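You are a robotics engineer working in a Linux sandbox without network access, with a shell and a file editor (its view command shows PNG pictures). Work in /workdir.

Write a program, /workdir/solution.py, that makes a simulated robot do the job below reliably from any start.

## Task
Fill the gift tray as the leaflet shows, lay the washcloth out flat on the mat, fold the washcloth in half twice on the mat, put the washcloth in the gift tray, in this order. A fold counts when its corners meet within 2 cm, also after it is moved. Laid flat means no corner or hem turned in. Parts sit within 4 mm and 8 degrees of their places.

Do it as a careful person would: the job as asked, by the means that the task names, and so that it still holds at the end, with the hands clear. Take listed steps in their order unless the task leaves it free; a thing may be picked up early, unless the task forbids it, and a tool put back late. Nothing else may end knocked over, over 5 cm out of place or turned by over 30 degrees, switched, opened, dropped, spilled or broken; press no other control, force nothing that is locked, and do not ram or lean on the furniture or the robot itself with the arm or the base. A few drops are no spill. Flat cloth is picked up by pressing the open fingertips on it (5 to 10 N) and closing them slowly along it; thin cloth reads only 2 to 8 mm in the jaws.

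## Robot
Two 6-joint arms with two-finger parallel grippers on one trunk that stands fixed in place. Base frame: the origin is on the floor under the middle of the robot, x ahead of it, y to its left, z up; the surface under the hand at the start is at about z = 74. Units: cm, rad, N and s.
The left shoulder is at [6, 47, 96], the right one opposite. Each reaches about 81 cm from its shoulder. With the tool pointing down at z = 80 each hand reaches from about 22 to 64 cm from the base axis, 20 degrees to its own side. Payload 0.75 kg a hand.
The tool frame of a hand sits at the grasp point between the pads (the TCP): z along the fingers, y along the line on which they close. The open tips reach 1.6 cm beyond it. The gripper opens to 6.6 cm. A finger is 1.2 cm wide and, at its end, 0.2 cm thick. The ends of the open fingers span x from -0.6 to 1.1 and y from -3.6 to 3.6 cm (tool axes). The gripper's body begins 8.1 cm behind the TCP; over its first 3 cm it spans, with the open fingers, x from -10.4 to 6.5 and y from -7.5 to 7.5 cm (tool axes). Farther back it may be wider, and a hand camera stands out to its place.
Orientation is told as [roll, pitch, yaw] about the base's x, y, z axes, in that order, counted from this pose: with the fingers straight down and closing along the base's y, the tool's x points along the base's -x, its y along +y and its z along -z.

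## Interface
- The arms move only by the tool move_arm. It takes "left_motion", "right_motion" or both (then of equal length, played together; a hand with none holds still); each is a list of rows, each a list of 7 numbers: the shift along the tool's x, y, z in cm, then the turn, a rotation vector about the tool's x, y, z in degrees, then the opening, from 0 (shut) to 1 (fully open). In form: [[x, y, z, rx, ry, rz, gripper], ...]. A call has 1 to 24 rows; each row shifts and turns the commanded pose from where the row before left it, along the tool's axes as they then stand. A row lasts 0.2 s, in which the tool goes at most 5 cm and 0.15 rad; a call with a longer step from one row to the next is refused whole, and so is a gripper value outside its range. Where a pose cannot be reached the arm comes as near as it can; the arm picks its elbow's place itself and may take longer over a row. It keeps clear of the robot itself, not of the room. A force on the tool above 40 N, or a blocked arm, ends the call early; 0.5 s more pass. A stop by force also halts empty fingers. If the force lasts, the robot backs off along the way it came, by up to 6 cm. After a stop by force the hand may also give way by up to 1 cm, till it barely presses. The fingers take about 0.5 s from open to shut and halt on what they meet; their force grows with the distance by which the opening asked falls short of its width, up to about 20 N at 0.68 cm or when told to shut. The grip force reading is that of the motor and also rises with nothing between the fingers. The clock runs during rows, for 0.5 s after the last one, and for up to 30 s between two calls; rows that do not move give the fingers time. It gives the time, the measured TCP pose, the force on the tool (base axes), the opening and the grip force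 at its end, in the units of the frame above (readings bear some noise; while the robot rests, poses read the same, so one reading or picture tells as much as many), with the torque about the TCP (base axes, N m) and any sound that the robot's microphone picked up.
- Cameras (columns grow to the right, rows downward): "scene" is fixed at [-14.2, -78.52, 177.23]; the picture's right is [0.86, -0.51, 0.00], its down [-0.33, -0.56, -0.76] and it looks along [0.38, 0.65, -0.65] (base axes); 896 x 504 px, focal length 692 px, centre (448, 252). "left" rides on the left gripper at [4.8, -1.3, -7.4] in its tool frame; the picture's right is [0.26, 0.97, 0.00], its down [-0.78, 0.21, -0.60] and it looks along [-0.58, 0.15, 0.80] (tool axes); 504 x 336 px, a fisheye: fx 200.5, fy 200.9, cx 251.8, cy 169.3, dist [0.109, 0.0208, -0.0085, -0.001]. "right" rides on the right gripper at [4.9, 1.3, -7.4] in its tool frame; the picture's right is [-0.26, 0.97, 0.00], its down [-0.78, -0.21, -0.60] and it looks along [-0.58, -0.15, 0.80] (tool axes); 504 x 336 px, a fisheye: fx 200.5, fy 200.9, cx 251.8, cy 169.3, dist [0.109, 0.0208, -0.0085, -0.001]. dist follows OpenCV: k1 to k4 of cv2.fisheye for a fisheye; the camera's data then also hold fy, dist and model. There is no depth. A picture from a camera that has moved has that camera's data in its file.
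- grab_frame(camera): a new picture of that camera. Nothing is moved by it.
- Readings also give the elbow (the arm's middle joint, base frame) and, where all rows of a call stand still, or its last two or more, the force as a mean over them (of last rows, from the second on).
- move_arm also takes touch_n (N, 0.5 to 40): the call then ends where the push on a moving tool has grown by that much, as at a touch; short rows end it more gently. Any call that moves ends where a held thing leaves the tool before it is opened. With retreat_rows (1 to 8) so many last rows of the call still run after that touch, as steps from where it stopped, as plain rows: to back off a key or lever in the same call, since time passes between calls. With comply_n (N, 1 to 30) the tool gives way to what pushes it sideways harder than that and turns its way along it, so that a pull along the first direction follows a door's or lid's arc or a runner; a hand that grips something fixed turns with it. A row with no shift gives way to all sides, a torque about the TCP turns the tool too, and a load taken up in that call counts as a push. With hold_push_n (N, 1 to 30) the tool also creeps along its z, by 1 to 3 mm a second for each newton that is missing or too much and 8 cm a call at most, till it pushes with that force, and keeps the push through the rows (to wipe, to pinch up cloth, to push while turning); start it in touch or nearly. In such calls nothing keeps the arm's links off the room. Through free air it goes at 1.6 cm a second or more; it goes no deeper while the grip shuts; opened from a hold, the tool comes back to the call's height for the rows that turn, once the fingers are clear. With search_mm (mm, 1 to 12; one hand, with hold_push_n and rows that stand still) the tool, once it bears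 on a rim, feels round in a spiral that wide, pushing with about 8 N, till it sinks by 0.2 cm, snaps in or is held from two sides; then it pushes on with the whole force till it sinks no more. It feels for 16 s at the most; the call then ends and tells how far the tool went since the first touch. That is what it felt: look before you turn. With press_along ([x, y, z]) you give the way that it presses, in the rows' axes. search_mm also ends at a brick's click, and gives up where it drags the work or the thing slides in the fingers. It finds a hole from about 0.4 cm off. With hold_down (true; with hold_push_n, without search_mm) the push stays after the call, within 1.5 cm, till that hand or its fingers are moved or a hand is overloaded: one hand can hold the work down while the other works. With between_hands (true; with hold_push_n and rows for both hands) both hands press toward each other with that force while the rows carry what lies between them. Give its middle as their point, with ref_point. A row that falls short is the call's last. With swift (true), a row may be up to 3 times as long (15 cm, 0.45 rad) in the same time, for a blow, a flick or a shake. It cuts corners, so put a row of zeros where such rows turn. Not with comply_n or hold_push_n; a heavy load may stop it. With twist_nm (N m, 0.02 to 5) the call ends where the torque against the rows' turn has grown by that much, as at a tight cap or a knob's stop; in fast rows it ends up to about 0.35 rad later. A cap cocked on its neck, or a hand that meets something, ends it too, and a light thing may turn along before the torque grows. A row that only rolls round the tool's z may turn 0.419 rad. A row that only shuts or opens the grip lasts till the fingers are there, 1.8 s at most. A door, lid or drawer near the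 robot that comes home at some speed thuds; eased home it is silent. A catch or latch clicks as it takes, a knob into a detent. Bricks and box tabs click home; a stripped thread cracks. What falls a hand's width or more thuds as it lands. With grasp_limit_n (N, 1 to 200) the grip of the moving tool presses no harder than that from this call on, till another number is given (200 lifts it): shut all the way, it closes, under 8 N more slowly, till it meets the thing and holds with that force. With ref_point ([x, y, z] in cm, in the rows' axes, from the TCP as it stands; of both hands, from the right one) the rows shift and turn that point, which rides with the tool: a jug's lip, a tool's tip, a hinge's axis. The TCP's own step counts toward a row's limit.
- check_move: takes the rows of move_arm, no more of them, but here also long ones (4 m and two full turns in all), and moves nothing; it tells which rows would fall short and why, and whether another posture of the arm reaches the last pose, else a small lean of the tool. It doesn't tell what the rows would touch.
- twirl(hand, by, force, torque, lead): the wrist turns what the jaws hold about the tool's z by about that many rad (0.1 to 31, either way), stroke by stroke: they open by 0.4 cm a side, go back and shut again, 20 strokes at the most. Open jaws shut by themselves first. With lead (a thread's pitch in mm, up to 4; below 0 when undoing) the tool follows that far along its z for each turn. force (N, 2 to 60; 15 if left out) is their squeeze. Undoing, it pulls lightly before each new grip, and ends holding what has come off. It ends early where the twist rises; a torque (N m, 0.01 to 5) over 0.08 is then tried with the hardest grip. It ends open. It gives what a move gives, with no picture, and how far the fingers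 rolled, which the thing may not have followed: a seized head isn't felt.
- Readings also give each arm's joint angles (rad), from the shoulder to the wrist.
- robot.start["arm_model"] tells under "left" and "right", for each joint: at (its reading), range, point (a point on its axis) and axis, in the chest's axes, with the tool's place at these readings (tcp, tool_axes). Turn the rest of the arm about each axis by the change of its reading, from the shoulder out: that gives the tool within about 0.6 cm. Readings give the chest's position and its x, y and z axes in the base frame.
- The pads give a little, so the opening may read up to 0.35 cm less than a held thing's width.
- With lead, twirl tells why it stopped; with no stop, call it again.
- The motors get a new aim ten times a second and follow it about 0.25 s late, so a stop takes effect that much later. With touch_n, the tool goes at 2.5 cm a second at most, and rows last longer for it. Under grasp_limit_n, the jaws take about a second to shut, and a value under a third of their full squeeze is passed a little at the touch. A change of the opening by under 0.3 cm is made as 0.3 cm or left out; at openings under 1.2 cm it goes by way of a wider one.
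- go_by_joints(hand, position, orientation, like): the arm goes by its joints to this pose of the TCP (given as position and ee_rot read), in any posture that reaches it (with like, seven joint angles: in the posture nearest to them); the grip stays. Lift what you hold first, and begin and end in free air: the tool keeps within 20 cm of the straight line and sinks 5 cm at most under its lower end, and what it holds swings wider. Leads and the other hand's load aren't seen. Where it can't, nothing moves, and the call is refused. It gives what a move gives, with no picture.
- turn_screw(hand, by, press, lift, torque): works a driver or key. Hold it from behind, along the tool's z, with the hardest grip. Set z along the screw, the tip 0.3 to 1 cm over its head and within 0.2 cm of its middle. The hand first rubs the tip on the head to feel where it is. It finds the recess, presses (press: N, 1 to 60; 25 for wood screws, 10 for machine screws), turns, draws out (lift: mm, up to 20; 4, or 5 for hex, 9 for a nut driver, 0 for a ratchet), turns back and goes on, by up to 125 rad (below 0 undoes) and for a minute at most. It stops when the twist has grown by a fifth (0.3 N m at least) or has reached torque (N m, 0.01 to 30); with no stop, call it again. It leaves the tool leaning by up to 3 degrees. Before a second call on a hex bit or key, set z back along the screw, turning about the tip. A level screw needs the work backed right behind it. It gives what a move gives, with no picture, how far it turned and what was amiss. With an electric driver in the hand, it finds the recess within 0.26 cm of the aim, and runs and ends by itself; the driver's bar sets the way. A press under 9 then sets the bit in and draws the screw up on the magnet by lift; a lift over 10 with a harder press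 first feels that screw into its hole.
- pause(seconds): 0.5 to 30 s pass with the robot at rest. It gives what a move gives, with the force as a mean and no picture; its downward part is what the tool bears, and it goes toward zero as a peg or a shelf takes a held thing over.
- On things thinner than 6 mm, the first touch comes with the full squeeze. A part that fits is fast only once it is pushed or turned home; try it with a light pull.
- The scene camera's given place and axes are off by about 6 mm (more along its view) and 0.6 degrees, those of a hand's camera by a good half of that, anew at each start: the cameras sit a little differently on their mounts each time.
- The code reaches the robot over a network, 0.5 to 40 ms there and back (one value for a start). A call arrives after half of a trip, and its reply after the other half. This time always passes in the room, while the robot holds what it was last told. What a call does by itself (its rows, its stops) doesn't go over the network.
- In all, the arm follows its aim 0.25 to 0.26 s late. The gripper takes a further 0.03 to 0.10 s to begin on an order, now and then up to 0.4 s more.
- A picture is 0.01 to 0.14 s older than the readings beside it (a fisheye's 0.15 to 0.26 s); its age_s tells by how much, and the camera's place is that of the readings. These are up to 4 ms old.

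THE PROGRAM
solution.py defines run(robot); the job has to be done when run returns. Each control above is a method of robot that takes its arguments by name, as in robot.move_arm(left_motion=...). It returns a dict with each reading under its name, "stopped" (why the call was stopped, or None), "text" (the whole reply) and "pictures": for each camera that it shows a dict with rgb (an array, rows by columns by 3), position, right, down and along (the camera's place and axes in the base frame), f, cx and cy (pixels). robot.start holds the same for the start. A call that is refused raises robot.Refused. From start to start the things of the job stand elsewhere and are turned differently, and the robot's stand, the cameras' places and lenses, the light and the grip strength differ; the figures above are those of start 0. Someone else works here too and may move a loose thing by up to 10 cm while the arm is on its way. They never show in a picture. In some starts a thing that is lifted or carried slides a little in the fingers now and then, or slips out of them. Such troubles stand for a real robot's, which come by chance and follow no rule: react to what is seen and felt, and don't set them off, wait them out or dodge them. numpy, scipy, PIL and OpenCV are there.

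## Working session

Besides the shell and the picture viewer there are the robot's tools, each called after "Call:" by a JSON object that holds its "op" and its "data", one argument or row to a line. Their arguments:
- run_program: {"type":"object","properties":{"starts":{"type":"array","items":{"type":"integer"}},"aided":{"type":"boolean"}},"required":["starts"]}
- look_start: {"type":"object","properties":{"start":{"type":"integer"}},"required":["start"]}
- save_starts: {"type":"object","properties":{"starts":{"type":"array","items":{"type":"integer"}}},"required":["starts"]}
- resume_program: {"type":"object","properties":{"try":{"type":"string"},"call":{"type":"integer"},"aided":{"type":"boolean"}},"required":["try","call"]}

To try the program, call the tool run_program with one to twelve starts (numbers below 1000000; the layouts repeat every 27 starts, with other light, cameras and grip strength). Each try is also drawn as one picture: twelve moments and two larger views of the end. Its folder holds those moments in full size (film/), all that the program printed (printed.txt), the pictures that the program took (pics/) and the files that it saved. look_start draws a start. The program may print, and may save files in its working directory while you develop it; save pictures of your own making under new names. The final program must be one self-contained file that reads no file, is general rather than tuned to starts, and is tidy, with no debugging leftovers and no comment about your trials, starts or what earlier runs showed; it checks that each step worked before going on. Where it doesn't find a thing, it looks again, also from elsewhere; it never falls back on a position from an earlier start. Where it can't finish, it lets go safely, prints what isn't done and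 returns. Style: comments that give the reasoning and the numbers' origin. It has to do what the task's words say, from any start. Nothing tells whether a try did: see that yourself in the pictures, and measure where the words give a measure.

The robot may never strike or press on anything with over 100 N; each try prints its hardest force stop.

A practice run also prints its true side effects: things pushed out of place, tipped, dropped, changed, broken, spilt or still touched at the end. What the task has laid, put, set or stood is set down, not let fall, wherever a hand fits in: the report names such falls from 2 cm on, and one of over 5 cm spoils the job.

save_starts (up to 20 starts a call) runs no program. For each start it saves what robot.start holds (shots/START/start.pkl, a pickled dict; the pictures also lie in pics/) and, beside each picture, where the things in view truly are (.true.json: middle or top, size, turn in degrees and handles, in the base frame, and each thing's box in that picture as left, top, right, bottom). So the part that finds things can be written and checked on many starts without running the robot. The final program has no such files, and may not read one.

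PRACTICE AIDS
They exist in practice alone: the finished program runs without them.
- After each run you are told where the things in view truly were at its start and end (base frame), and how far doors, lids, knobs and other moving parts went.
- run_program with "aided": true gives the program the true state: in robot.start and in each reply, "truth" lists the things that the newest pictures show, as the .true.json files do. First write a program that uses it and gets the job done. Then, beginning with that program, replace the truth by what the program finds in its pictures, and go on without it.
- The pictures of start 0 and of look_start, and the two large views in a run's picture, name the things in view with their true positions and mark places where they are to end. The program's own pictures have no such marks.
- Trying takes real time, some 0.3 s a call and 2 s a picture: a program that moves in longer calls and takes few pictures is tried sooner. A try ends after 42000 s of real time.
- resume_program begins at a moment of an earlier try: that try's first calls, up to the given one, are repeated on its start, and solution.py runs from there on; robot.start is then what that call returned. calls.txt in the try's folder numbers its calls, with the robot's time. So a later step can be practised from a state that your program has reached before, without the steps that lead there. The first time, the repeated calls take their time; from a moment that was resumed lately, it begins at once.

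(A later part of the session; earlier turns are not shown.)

```bash
cd /workdir; cat src/j_job.py; cat dev/e15.py; cat dev/xc.py; cat dev/t_mock15.py; cat dev/mock_all.sh
```

```text
# ---------------------------------------------------------------------------
# Putting the folded cloth into the tray, and the job as a whole
# ---------------------------------------------------------------------------

# The packet is gripped at one open edge, so far inside the open corner along and across that
# edge. Laid down again, its middle trails so far behind the fingertips, and since it hung
# from off its middle, it has turned by so many degrees.
PACKET_GRIP, PACKET_MIDDLE, PACKET_TURN = np.array([-4.0, -2.2]), np.array([2.7, 4.7]), 16
# The fingertips' way along that edge's direction, their height and their tilt. They rise over
# the packet, so that it is not dragged, and come down trailing it, so that nothing turns under.
PACKET_LIFT = ((-1, 3.2, 25), (-3.8, 6.3, 20), (-10, 11, 10), (-10.5, 16, 5))
PACKET_LAY = ((-12.7, 16.5, 5), (-10.9, 11.5, 10), (-3.8, 6.3, 20), (-1, 3.2, 25), (0, 1.5, 25))
PACKET_HANG = 17.5   # from the grip to the farthest corner


class Worker(Folder):

    def packet_path(self, point, out, yaw, steps):
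        return [self.scooping(self.right, point + along * out + height * UP, -out, tilt, yaw) for along, height, tilt in steps]

    def roll_on(self, path):
        """The right wrist's widest roll on a path; None if it is out of reach or passes the roll's end."""
        rolls = [self.right.solve(M)[5] for M in path] if self.right.can(*path) else None
        return np.abs(rolls).max() if rolls and np.ptp(rolls) < 2 else None

    def tray_lays(self, corner, yaw):
        """For a grip with some yaw, the ways to lay the packet into the tray, as cost, path and
        the directions that the open edges then face. The open corner is best seen if it points
        away from the insert and to where the hand can go."""
        tray, found = self.things[TRAY].pose, []
        centre, askew = apply(tray, CLOTH_PLACE), PACKET_TURN * np.linalg.det(corner.axes)
        for turn in (0, 180, -90):
            change = yaw_of(tray) + turn - askew - bearing(corner.second)
            way, out = spin(change) @ corner.first, spin(change) @ corner.second
            path = self.packet_path(centre + PACKET_MIDDLE @ (way, out), out, yaw + change, PACKET_LAY)
            roll = self.roll_on(path + [self.right.leaning(shifted(path[-1], 2 * out + UP), TIPS)])
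            if roll is not None and all(self.clear_of_things(M, 4.5 if M is path[-1] else 1.5) for M in path):
                eye = centre + 17 * (way + out)
                awkward = max(0.0, 22 - eye[0], norm((eye - self.right.shoulder)[:2]) - 52) / 5 + 2 * (way @ tray[:3, 1] > 0.5)
                found.append((roll / 4 + awkward, path, way, out))
        return found

    def take_packet(self, corner):
        """Scoops up all four layers; returns the hand's yaw. The jaws close by steps while the hand
        tilts, so that the outer finger stays on the mat and the inner one does not ruck the top layer."""
        arm, out, plans = self.right, corner.second, []
        for yaw in bearing(out) + np.array([90, -90]):
            path = self.packet_path(corner.at(*PACKET_GRIP, 0), out, yaw, ((0, -1, 12), (0, -1, 26)) + PACKET_LIFT)
            above = arm.viewing(corner.at(-1, -1, 0), 21, yaw, 0, 5)
            roll = None if above is None else self.roll_on([above] + path)
            if roll is not None:
                plans += [(cost + roll / 4 + 5 * (roll > 2.85), yaw, above) for cost, *_ in self.tray_lays(corner, yaw)]
        if not plans:
            raise Lost("the washcloth cannot be carried to the tray")
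        _, yaw, above = min(plans, key=lambda plan: plan[0])
        self.travel(arm, above, 5.6)
        corner.follow(self.look(arm))
        point = corner.at(*PACKET_GRIP, 0)
        self.stage("cbefore", arm)
        self.go({arm: self.packet_path(point, out, yaw, ((0, 7, 12), (0, 3.6, 12)))}, 15)
        self.go({arm: self.packet_path(point, out, yaw, ((0, 2.6, 12),))}, 5)
        for opening, tilt in ((5.6, 12), (3.7, 17), (2.0, 26)):
            M = self.bearing_down(arm, self.scooping(arm, point, -out, tilt, yaw), opening)
            # As the cloth buckles between the jaws, the robot may take it for lost and stop.
            any(self.move_both({arm: [M]}, 4, {arm: opening}, free=False) for _ in range(2))
        self.grip(arm, 0)
        self.stage("cshut", arm)
        if arm.width < 3.2 * CLOTH_LAYER:
            raise Lost("the pinch did not take all four layers")
        self.go({arm: self.packet_path(point, out, yaw, PACKET_LIFT)}, 12)
        self.stage("chang", arm)
        return yaw

    def tray_stayed(self, view):
        """Whether bare ground begins within 1.2 cm of each wall that shows past the hanging cloth."""
        ground, clear = view.mask("table") | view.mask("mat"), view.clear & ~view.mask("cloth")
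        corners = apply(self.things[TRAY].pose, rectangle(0, 0, *TRAY.size[:2], TRAY_RIM))
        for start, end in zip(corners, np.roll(corners, -1, axis=0)):
            outer, inner = (np.linspace(start, end, 20)[2:-2] + side * np.cross(unit(end - start), UP) for side in (1.2, -1.2))
            shown = (np.minimum(view.at(clear, outer), view.at(clear, inner)) > 0.99) & self.in_sight(view.eye, outer)
            right = view.at(ground, outer) - view.at(ground, inner) > 0.5
            say("wall", shown.sum(), right[shown].sum())
            if shown.sum() > 5 and right[shown].mean() < 0.3:
                return False
        return True

    def over_tray(self, corner, yaw):
        """Brings the hanging packet over the gifts to where it is to come down; returns that lay."""
        arm, lays = self.right, self.tray_lays(corner, yaw)
        if not lays:
            raise Lost("the tray is out of reach")
        _, path, way, out = min(lays, key=lambda lay: lay[0])
        height = self.top(self.things[TRAY]) + PACKET_HANG
        self.go({arm: [arm.leaning(raised(M, height - tips_of(M)[2]), TIPS) for M in (arm.tool, path[0])]}, 15)
        return path, way, out

    def put_in_tray(self):
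        """Returns the directions that the packet's open edges face in the tray."""
        arm, (corner,), tray = self.right, self.open_corners, self.things[TRAY]
        yaw = self.take_packet(corner)
        path, way, out = self.over_tray(corner, yaw)
        if not self.tray_stayed(self.look(arm)):
            self.find(tray)
            path, way, out = self.over_tray(corner, yaw)
        self.go({arm: path}, 10)
        self.stage("claid", arm)
        self.cloth_at = apply(tray.pose, CLOTH_PLACE)
        self.release([arm], 1.5 * out, 4.5)
        self.stage("cdone", arm)
        self.find(tray)   # the cloth may have drawn it along
        self.cloth_at = apply(tray.pose, CLOTH_PLACE)
        return way, out

    def do_cloth(self):
        """Cloth does not fold the same way twice. So it is unfolded and done again till its corners
        are likely to meet in the tray, and the more often it has been done, the less is asked."""
        self.cloth_at, self.cloth_points = self.cloth_points.mean(0), np.zeros((0, 3))
        for least in (0.8, 0.8, 0.8, 0.7, 0.7, 0.6, 0.5, 0.3, 0, 0):
            try:
                if self.open_corners:
                    self.unfold()
                self.fold_once(self.spread())
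                self.check_strip(0.3 * least)
                self.check_packet(ON_MAT, *self.fold_again(), 0.6 * least)
                return self.check_packet(IN_TRAY, *self.put_in_tray(), least)
            except Lost as reason:
                say("LOST", reason)
                self.put_down()
        raise Trouble("the washcloth could not be folded and put into the tray")
# ---- trim experiments ----
LIMIT = {False: 690, True: 860}
FULL = [8, 14, 24, 25]; ORDER = [1, 13, 19, 10, 17] + FULL
class TimeUp(Exception): pass
def cloth_truth():
    w = LOG.truth['washcloth']; return apply(G, w['own_corners']), w['lies_open']
def report(tag, **k):
    C, o = cloth_truth(); LOG.note('state', name=tag, C=C, open=o, B=apply(G, LOG.truth['washcloth']['corners']), centre=apply(G, LOG.truth['washcloth']['centre']), **k); return C
def gaps(C): return np.sort(cdist(C[:, :2], C[:, :2])[np.triu_indices(4, 1)]).round(2)
_see = Spreader.see_cloth
def see_cloth(self):
    if LOG.time > self.limit and not self.late: raise TimeUp()
    n = LOG.n; o = _see(self); LOG.note('outline', first=n, points=o.points, real=o.real, truth=cloth_truth()); report('seen'); return o
Spreader.see_cloth = see_cloth
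Folder.late = False
def stage(self, tag, arm=None, **k):
    arm = arm or self.folding_arm(); report(tag, tip=tips_of(arm.tool), w=arm.width, F=arm.force, lean=round(lean_of(arm.tool)), **k)
Folder.stage = stage
_inspect = Folder.inspect
def inspect(self, corner, offsets):
    n = LOG.n; _inspect(self, corner, offsets); report('inspect', first=n, stage=corner.stage, point=corner.point, axes=corner.axes, sights=self.layers.sights[corner.stage], order=self.order)
Folder.inspect = inspect
_judge = Folder.judge
def judge(self, least):
    _judge(self, least); report('judged', odds=self.layers.odds(), guess=[c.mean(0) for c in Layers.corners(self.layers.luck)], stages=list(self.layers.sights))
Folder.judge = judge
def carry_on_mat(p):
    (corner,) = p.open_corners; arm = p.right; out = corner.second
    p.tray_lays = lambda corner, yaw: [(0, None, None, None)]
    try: yaw = p.take_packet(corner)
    finally: del p.tray_lays
    p.go({arm: p.packet_path(corner.at(*PACKET_GRIP, 0), out, yaw, PACKET_LAY)}, 10); p.stage('claid', arm)
    p.release([arm], 1.5 * out, 4.5); p.stage('cdone', arm); inside = p.in_tray; p.in_tray = lambda points: np.ndim(points) > 1 or inside(points)
    try: p.check_packet(IN_TRAY, corner.first, out, 0)
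    finally: del p.in_tray

FOLD_SHIFT, FOLD_SKEW = -0.65, 0.7
def frame(p):
    C = cloth_truth()[0][p.order]; way = unit(level(C[1] + C[2] - C[0] - C[3])); out = np.cross(way, UP); out *= -np.sign(out[0]); return C, way, out
def offsets(p):
    C, way, out = frame(p); a, b = C[3] - C[0], C[2] - C[1]
    return np.array([a @ way, a @ out, b @ way, b @ out])
def trial_note(p, arm, phase, par):
    report('trim', phase=phase, par=par, o=offsets(p), order=p.order, tool=arm.tool, F=arm.force, w=arm.width, arm=arm.name)
def insist(p, arm, path, speed, opening=None):
    any(p.move_both({arm: path}, speed, None if opening is None else {arm: opening}, free=False) for _ in range(3))
def approach(p, arm, M, opening, par):
    if not arm.can(M, raised(M, 5.5)): say('cannot', par); return False
    p.go({arm: [raised(M, 5.5)]}, 20, openings={arm: opening}); trial_note(p, arm, 'before', par)
    p.go({arm: [raised(M, 2.2)]}, 8); insist(p, arm, [M], 4); trial_note(p, arm, 'pressed', par); return True
def leave(p, arm, par):
    insist(p, arm, [arm.leaning(raised(arm.tool, 5), TIPS)], 8); trial_note(p, arm, 'done', par)
def shear(p, arm, **par):
    C, way, out = frame(p); delta = par['delta']; opening = par['opening'] + min(delta, 0)
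    point = C[1] + par['inset'] * unit(C[0] - C[1]) - (0.55 + opening / 2) * out
    M = raised(p.bearing_down(arm, p.scooping(arm, point, -out, par['tilt']), opening), par['lift'])
    if not approach(p, arm, M, opening, par): return
    if par['follow']:
        for share in (1 / 3, 2 / 3, 1): insist(p, arm, [shifted(M, share * delta / 2 * par['follow'] * out)], 4, opening - share * delta)
    else: p.grip(arm, opening - delta)
    trial_note(p, arm, 'shifted', par); leave(p, arm, par)
def top_pinch(p, arm, **par):
    C, way, out = frame(p); point = C[2] - par['inset'] * way - par['depth'] * out
    M = raised(p.bearing_down(arm, p.scooping(arm, point, -out if par['closing'] == 'x' else -way, 0), par['opening']), par['lift'])
    if not approach(p, arm, M, par['opening'], par): return
    p.grip(arm, 0); trial_note(p, arm, 'shut', par); N = raised(M, MAT_TOP - tips_of(M)[2])
    insist(p, arm, [raised(N, 2.4)], 6); trial_note(p, arm, 'lifted', par)
    insist(p, arm, [shifted(N, par['delta'] * out + h * UP) for h in (2.4, 1.3)], 5); trial_note(p, arm, 'shifted', par)
    p.grip(arm, 3.5); leave(p, arm, par)
def spine(p, arm, **par):
    C, way, out = frame(p); point = (C[1] + C[2]) / 2 - par['inset'] * way - (15.1 + 0.8 - par['opening'] / 2) * out
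    M = p.bearing_down(arm, p.scooping(arm, point, out, par['tilt']), par['opening'])
    if not approach(p, arm, M, par['opening'], par): return
    p.grip(arm, 0); trial_note(p, arm, 'shut', par); N = raised(M, MAT_TOP - tips_of(M)[2]); h = par['high']
    insist(p, arm, [arm.leaning(shifted(N, a * out + z * UP), TIPS) for a, z in ((0.4 * h, h), (-0.5, 1.3))], 8); trial_note(p, arm, 'shifted', par)
    p.grip(arm, 3.5); leave(p, arm, par)
def trims(p, count):
    arm = p.nearest(frame(p)[0][1]); pick = lambda *v: v[p.dice.integers(len(v))]
    C, way, out = frame(p); p.rise(p.other(arm)); p.make_way(p.other(arm), pose(C[1])); p.travel(arm, p.scooping(arm, C[1] - 3 * way - 3 * out + 9 * UP, -out, 0))
    for k in range(count + 3):
        o = offsets(p); b = o[3]; last = k >= count
        if np.abs(o).max() > 4.5 or (last and -1.25 < b < -0.35): break
        common = dict(opening=pick(3.6, 5.0), tilt=pick(2, 5, 8, 11), lift=pick(0.15, 0.4), inset=pick(2.5, 5), follow=pick(0, 1, 1.5))
        pinch = dict(kind='P', opening=4.0, lift=pick(0.35, 0.6), closing=pick('x', 'y'), inset=4.0, depth=pick(4.0, 8.0))
        if b < -1.25:
            delta = float(np.clip(-0.7 - b, 0.9, 2.0))
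            if k and not last and pick(0, 0, 0, 1): top_pinch(p, arm, delta=delta, **pinch); continue
            good = [par for gain, par in sorted(p.gains, key=lambda g: -g[0]) if gain > 0.4]
            if good and (last or k == 0): common = good[0]
            shear(p, arm, kind='S', delta=delta, **common); p.gains.append(((offsets(p)[3] - b) / delta, common))
        else:
            kind = pick('S', 'S', 'R', 'P') if b < -0.55 else pick('R', 'R', 'P'); delta = -float(np.clip(b + (0.8 if last else 2.3), 0.9, 2.0))
            if kind == 'S': shear(p, arm, kind='S', delta=delta, **common)
            elif kind == 'P': top_pinch(p, arm, delta=delta, **pinch)
            else: spine(p, arm, kind='R', delta=-1, opening=pick(3.2, 4.6), tilt=11, inset=3.5, high=pick(2.5, 6))
    p.rise(arm); report('trimmed', o=offsets(p))
def fold_once(p, corners, push):
    middle, span, swing, yaws = p.take_sides(corners)
    length = CLOTH_SIDE / 2 - PINCH / 2
    lifts = [p.abreast(middle + height * UP, span, swing, yaws) for height in (3, length + 3)]
    p.go({arm: lifts[0][arm] + lifts[1][arm] for arm in p.arms}, 12, free=False)
    x, y = p.mat[:2, 3]
    end = np.array([max(44, x - 2.5), np.clip(6.5 * p.folding_arm().side, y - 3.2, y + 3.2), MAT_TOP])
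    holds = {arm: (arm.side * span / 2 * heading(90), yaws[arm] - swing) for arm in p.arms}
    p.cloth_at = end - 6 * AHEAD; paths = p.lay_paths(holds, end, AHEAD, length, 7)
    def note(phase): report('lay', phase=phase, o=offsets(p), order=p.order, w=[a.width for a in p.arms])
    def at(arm, along, height): return p.carrying(arm, end + holds[arm][0] + along * AHEAD + height * UP, holds[arm][1])
    def lay():
        p.go({arm: path[:1] for arm, path in paths.items()}, 12, free=False); note('hang')
        p.go({arm: path[1:] for arm, path in paths.items()}, 12, free=False); note('end')
    lay()
    if push:
        B = p.other(p.folding_arm())
        for along, height in ((0, 2.5), (-1.5, 2.5), (-3, 2.5), (-4.5, 2.5), (0, 2.5), (-2, 5), (-5, 5), (-2, 1.0), (0, 1.0)):
            p.go({B: [at(B, along, height)]}, 8, free=False); note(f'push {along} {height}')
        p.go({arm: [at(arm, -5, length + 4)] for arm in p.arms}, 14, free=False); lay()
    p.release(p.arms, AHEAD); note('released')
def cloth_main(p, lay):
    count = ORDER.index(lay) if lay in ORDER else lay; full = lay in FULL; p.limit = LIMIT[full]; p.dice = np.random.default_rng(lay); p.gains = []; folds = 0
    for turn in itertools.count():
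        try:
            p.late = False
            if p.open_corners: say('UNFOLD'); p.unfold()
            corners = p.spread(); C = report('FLAT'); p.late = True
            side = p.folding_arm().side; p.order = [int(np.argmax(C[:, :2] @ v)) for v in ((1, side), (1, -side), (-1, -side), (-1, side))]
            fold_once(p, corners, not full and folds == 0 and count % 2 == 0); report('fold1'); folds += 1
            trims(p, 4 if full else 14 if folds == 1 else 4)
            if LOG.time > p.limit + 30: return
            p.check_strip(0)
            way, out = p.fold_again(); p.check_packet(ON_MAT, way, out, 0); LOG.grab_frame(camera='scene')
            if full:
                way, out = p.put_in_tray(); LOG.grab_frame(camera='scene'); p.check_packet(IN_TRAY, way, out, 0); audit(p, 'cloth'); return
            if LOG.time < 720: carry_on_mat(p)
        except Lost as e:
            say('LOST', e); p.put_down()
def main(robot):
    global G
    p = Worker(robot); p.mat, views = calibrate(p); lay = layout()
    LOG.note('cal', mat=p.mat, errors={a.name: a.errors for a in p.arms}, mounts={a.name: a.mounts for a in p.arms})
    G = p.mat @ inv(upright(*LOG.truth['mat']['top'], 0))
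    p.take_stock(views); audit(p, 'stock')
    if lay in FULL: p.fill_tray(); audit(p, 'filled')
    else: p.persist(p.things[TRAY], p.clear_mat)
    p.cloth_at = p.cloth_points.mean(0); p.cloth_points = np.zeros((0, 3))
    try: cloth_main(p, lay)
    except TimeUp: pass
run = logged(main)
# ---- shared aided helpers ----
LAYOUT = {(37.8,-21.3):0,(40.0,-38.2):1,(42.8,-43.3):2,(38.8,-28.6):3,(55.7,-30.6):4,(45.0,-24.3):5,(36.4,-34.5):6,(44.0,-43.5):7,(47.2,-35.2):8,(44.5,-37.8):9,(44.6,-36.6):10,(34.9,-35.0):11,(55.2,-41.1):12,(52.0,-37.7):13,(40.7,-28.6):14,(43.8,-26.4):15,(46.8,-44.6):16,(45.4,-29.7):17,(37.3,-45.2):18,(37.4,-45.6):19,(45.6,-44.9):20,(45.2,-51.8):21,(45.4,-45.3):22,(44.0,-23.1):23,(54.1,-34.1):24,(39.1,-32.8):25,(44.0,-46.5):26}
def layout():
    c = LOG.truth['gift tray']['centre'][:2]
    return LAYOUT[min(LAYOUT, key=lambda k: norm(np.array(k) - c))]
def near(yaw, to, period=180): return to + wrap(yaw - to, period)
def viewing(arm, point, distance, yaw, tilt=0.0, ahead=8.0):
    point = np.array(point, float)
    for t in range(int(tilt), 80, 3):
        M = arm.hand(point, yaw, t)
        d = M[:3, :3] @ np.array([-np.sin(np.radians(ahead)), 0, np.cos(np.radians(ahead))])
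        M[:3, 3] = point - distance * d - M[:3, :3] @ arm.mount()[:3, 3]
        if arm.solve(M) is not None: return M
    raise Trouble('no view')
def start_aided(robot):
    global G, MAT
    b = Body(robot); MAT, views = calibrate(b)
    LOG.note('cal', mat=MAT, errors={a.name: a.errors for a in b.arms}, mounts={a.name: a.mounts for a in b.arms})
    G = MAT @ inv(upright(*LOG.truth['mat']['top'], 0))
    return b
def scene(b, tag, show=True):
    if b.moved: b.pause()
    b.robot.grab_frame(camera='scene'); w = LOG.truth['washcloth']; LOG.note('scene', name=tag)
    C = apply(G, w['own_corners'])
    if show: say(tag, (C - MAT[:3, 3]).round(1).tolist(), w['lies_open'])
    return C
TN={'tray':'gift tray','insert':'wooden insert','candle':'lavender candle','bottle':'bath salts bottle','lip balm':'lip balm','soap':'honey soap','card':'gift card','card rest':'card rest'}
def tpose(name):
    a = LOG.truth[TN[name]]; return G @ upright(*a['centre'], a['yaw']) @ pose((0, 0, -a['size'][2] / 2))
def audit(p, tag):
    o = []
    for t in p.known():
        if TN[t.name] in LOG.truth:
            e = to_six(inv(tpose(t.name)) @ t.pose); o.append(f'{t.name[:6]} {e[0]:.2f},{e[1]:.2f},{e[2]:.2f},{np.degrees(e[5]):.0f}d')
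    say('audit', tag, ' | '.join(o))
_refit = Bench.refit
def refit(self, thing, view, *a):
    ok = _refit(self, thing, view, *a)
    if TN[thing.name] in LOG.truth and LOG.truth[TN[thing.name]].get('tilt', 0) < 3:
        e = to_six(inv(tpose(thing.name)) @ thing.pose); say('   vs truth', e[:3], round(np.degrees(e[5]), 1))
    return ok
Bench.refit = refit
"""Kinematic mock of the cloth loop: reach problems and exceptions."""
import sys,os,time; sys.path.insert(0,'/workdir/dev'); sys.path.insert(0,'/workdir'); os.chdir('/tmp')
import solution as S, numpy as np, traceback, cv2
from mock import Mock
Real=S.Outline
class Fake(Real):
    def __init__(s,poly):
        P=np.c_[poly,np.full(len(poly),74.45)]; P=np.r_[P,P[:1]]; L=np.r_[0,np.cumsum(S.norm(np.diff(P,axis=0)))]; m=np.arange(0,L[-1],S.CELL)
        s.points=S.gaussian_filter1d(np.array([np.interp(m,L,a) for a in P.T]).T,1.2,axis=0,mode='wrap'); s.real=np.ones(len(m),bool); s.middle=s.points.mean(0); s.area=cv2.contourArea(np.float32(poly))
def rect(c,a,b,yaw=0): return S.apply(S.upright(c[0],c[1],74.45,yaw),S.rectangle(0,0,a,b,0))
_rep=S.report; FO=S.fold_once
args=sys.argv[1:]
if args[:1]==['all']: args=args[1:]; S.FULL=list(range(27)); S.trims=lambda *a:None
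S.Layers.sift=lambda s:None
for n in [int(a) for a in args] or S.ORDER:
    m=Mock(S,n); S.LOG=S.Logged(m); S.G=np.eye(4); p=S.Worker(S.LOG); p.mat=S.upright(*S.LOG.truth['mat']['top'],0); S.LIMIT={False:330,True:330}
    for a in p.arms: a.lag={1:np.zeros(6),-1:np.zeros(6)}; a.lose_aim()
    T=p.things; T[S.TRAY].settle(S.tpose('tray'),None); 'card rest' in S.LOG.truth and T[S.REST].settle(S.tpose('card rest'),None)
    sh=p.tray_shift(); T[S.TRAY].settle(S.shifted(T[S.TRAY].pose,sh),None); T[S.INSERT].settle(S.tpose('insert'),None)
    if n in S.FULL:
        T[S.INSERT].settle(T[S.TRAY].pose@S.BAY,T[S.TRAY])
        for g in S.GIFTS+(S.CARD,): T[g].settle(T[S.INSERT].pose@S.SEATS[g],T[S.INSERT])
    m.held={'left':1.0,'right':1.0}; ev=[f'mat {p.mat[0,3]:.0f},{p.mat[1,3]:.0f}']; t0=time.process_time()
    def look(a): a.view=S.View(m.start['pictures'][a.name],a.tool@a.mount(),a); a.view.balance(np.array([150.,180,150])); return a.view
    p.look=look; p.still_there=lambda *a:True
    def refit(thing,view): ev.append(f'ins{len(S.visible_edges(thing.shape,thing.pose,view,p.known(thing)))}'); return True
    p.find=lambda *a,**k:None; ts=p.tray_stayed; p.tray_stayed=lambda v:(ts(v),True)[1]; S.audit=lambda *a:None
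    st=dict(size=(29.7,29.7,9),at=None,C=np.zeros((4,3)))
    def poly():
        a,b,y=st['size']; return rect(p.cloth_at if st['at'] is None else st['at'],a,b,y)
    def outline(views,area,*a):
        o=Fake(poly()[:,:2])
        if len(views)==1 and a: o.real=(views[0].at(views[0].clear,o.points)>0.99)
        return o
    S.Outline=outline
    def truth():
        P=poly(); a,b,_=st['size']; side=p.folding_arm().side
        if a<20<b: C=np.zeros((4,3)); N,F=(P[np.argmax(P[:,:2]@(-1,s))] for s in(side,-side)); C[p.order]=[N,F,F+(st.get('b',2.2),0,0),N-(1.3,0,0)]; return C,0.5
        if b<20: return p.open_corners[0].point+np.random.normal(0,0.3,(4,3)) if p.open_corners else P,0.25
        return P,1.0
    S.cloth_truth=truth
    S.LOG.truth['washcloth']=dict(corners=[[0,0,0]]*4,centre=[0,0,0]); m.tr[:]=[a for a in m.tr if a['name']!='washcloth']
    def report(tag,**k):
        if tag in('pressed','down','cshut','claid'): ev.append(f"{tag}:{k['lean']}{np.round(k['tip'][:2]).tolist()}")
        if tag=='trim' and k['phase']=='pressed': ev.append(k['par']['kind']+str(k['par'].get('tilt',0))+':'+str(round(np.degrees(np.arctan2(k['tool'][0,2],-k['tool'][2,2])))))
        if tag=='lay' and k['phase']=='hang': st['size']=(15.3,29.8,0); st['at']=None
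        if tag=='trim' and k['phase']=='done': st['b']=st.get('b',2.2)-k['par']['delta']
        if 0 and not(len(S.FULL)>9 and k['stage']<2 and len(k['sights'])==3): ev.append(f"I{k['stage']}"+str([tuple(int(round(v*14/e[2])) for v in e[:2]) for e,r in k["sights"] if e[:2].sum()>3])+str(len(k["sights"])).replace(' ',''))
        if tag=='released': st['size']=(15.3,15.3,0)
        if tag=='cdone' and n in S.FULL: st['size']=(15.3,15.3,S.yaw_of(T[S.TRAY].pose))
        return _rep(tag,**k)
    S.report=report
    sp=p.span; p.span=lambda:min(sp(),26.6); mb=p.move_both
    def move_both(paths,*a,**k):
        for arm,path in paths.items():
            for M in path:
                if p.clashes(M,S.hand_solids(3,0.1),p.obstacles()): ev.append(f'CLASH{arm.name[0]}{M[:3,3].round()}')
                if arm.meets_plate(M): ev.append(f'PLATE{arm.name[0]}{M[:3,3].round()}')
                if S.apply(M,S.HAND_CORNERS[S.HAND_CORNERS[:,2]<-2])[:,2].min()<74.8: ev.append('LOW')
        r=mb(paths,*a,**k)
        if p.hands_meet({}) and abs(p.left.tool[2,3]-p.right.tool[2,3])<20: ev.append(f'MEET{p.left.tool[:3,3].round()}{p.right.tool[:3,3].round()}')
        return r
    p.move_both=move_both
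    def after(name,size):
        f=getattr(p,name)
        def g(*a,**k):
            st['at']=poly().mean(0); r=f(*a,**k); st['size']=size or st['size']; st['at']=None; ev.append(name.split('_')[-1]); return r
        setattr(p,name,g)
    fo=FO
    def fold_once(*a):
        st['at']=poly().mean(0); fo(*a); st['size']=(15.3,29.8,0); st['at']=None; ev.append('once')
    S.fold_once=fold_once; after('slide',(29.7,29.7,1)); after('lay_from_one',(14,33,60)); after('lay_from_two',(29.7,29.7,8))
    if len(S.FULL)>9:
        def unfold(): raise S.TimeUp()
        p.unfold=unfold
    p.cloth_at=p.cloth_centre()+(1.5,0,0); st['size']=(29.7,29.7,1)
    try: S.cloth_main(p,n)
    except S.TimeUp: pass
    except Exception: ev.append(traceback.format_exc()[-700:])
    print(n,' '.join(ev).replace('.0',''),'t',round(m.t),'cpu',round(time.process_time()-t0),[e[1]['text'] for e in S.LOG.log if e[0]=='note' and e[1].get('text','')[:4] in('LOST','cann','shor','CHOS')],flush=True)
#!/bin/bash
cd /workdir; timeout 560 python3 dev/$1 all 0 1 2 3 4 5 6 7 8 9 10 11 12 13 > /tmp/m1.txt 2>&1 &
timeout 560 python3 dev/$1 all 14 15 16 17 18 19 20 21 22 23 24 25 26 > /tmp/m2.txt 2>&1; wait; cat /tmp/m1.txt /tmp/m2.txt
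```

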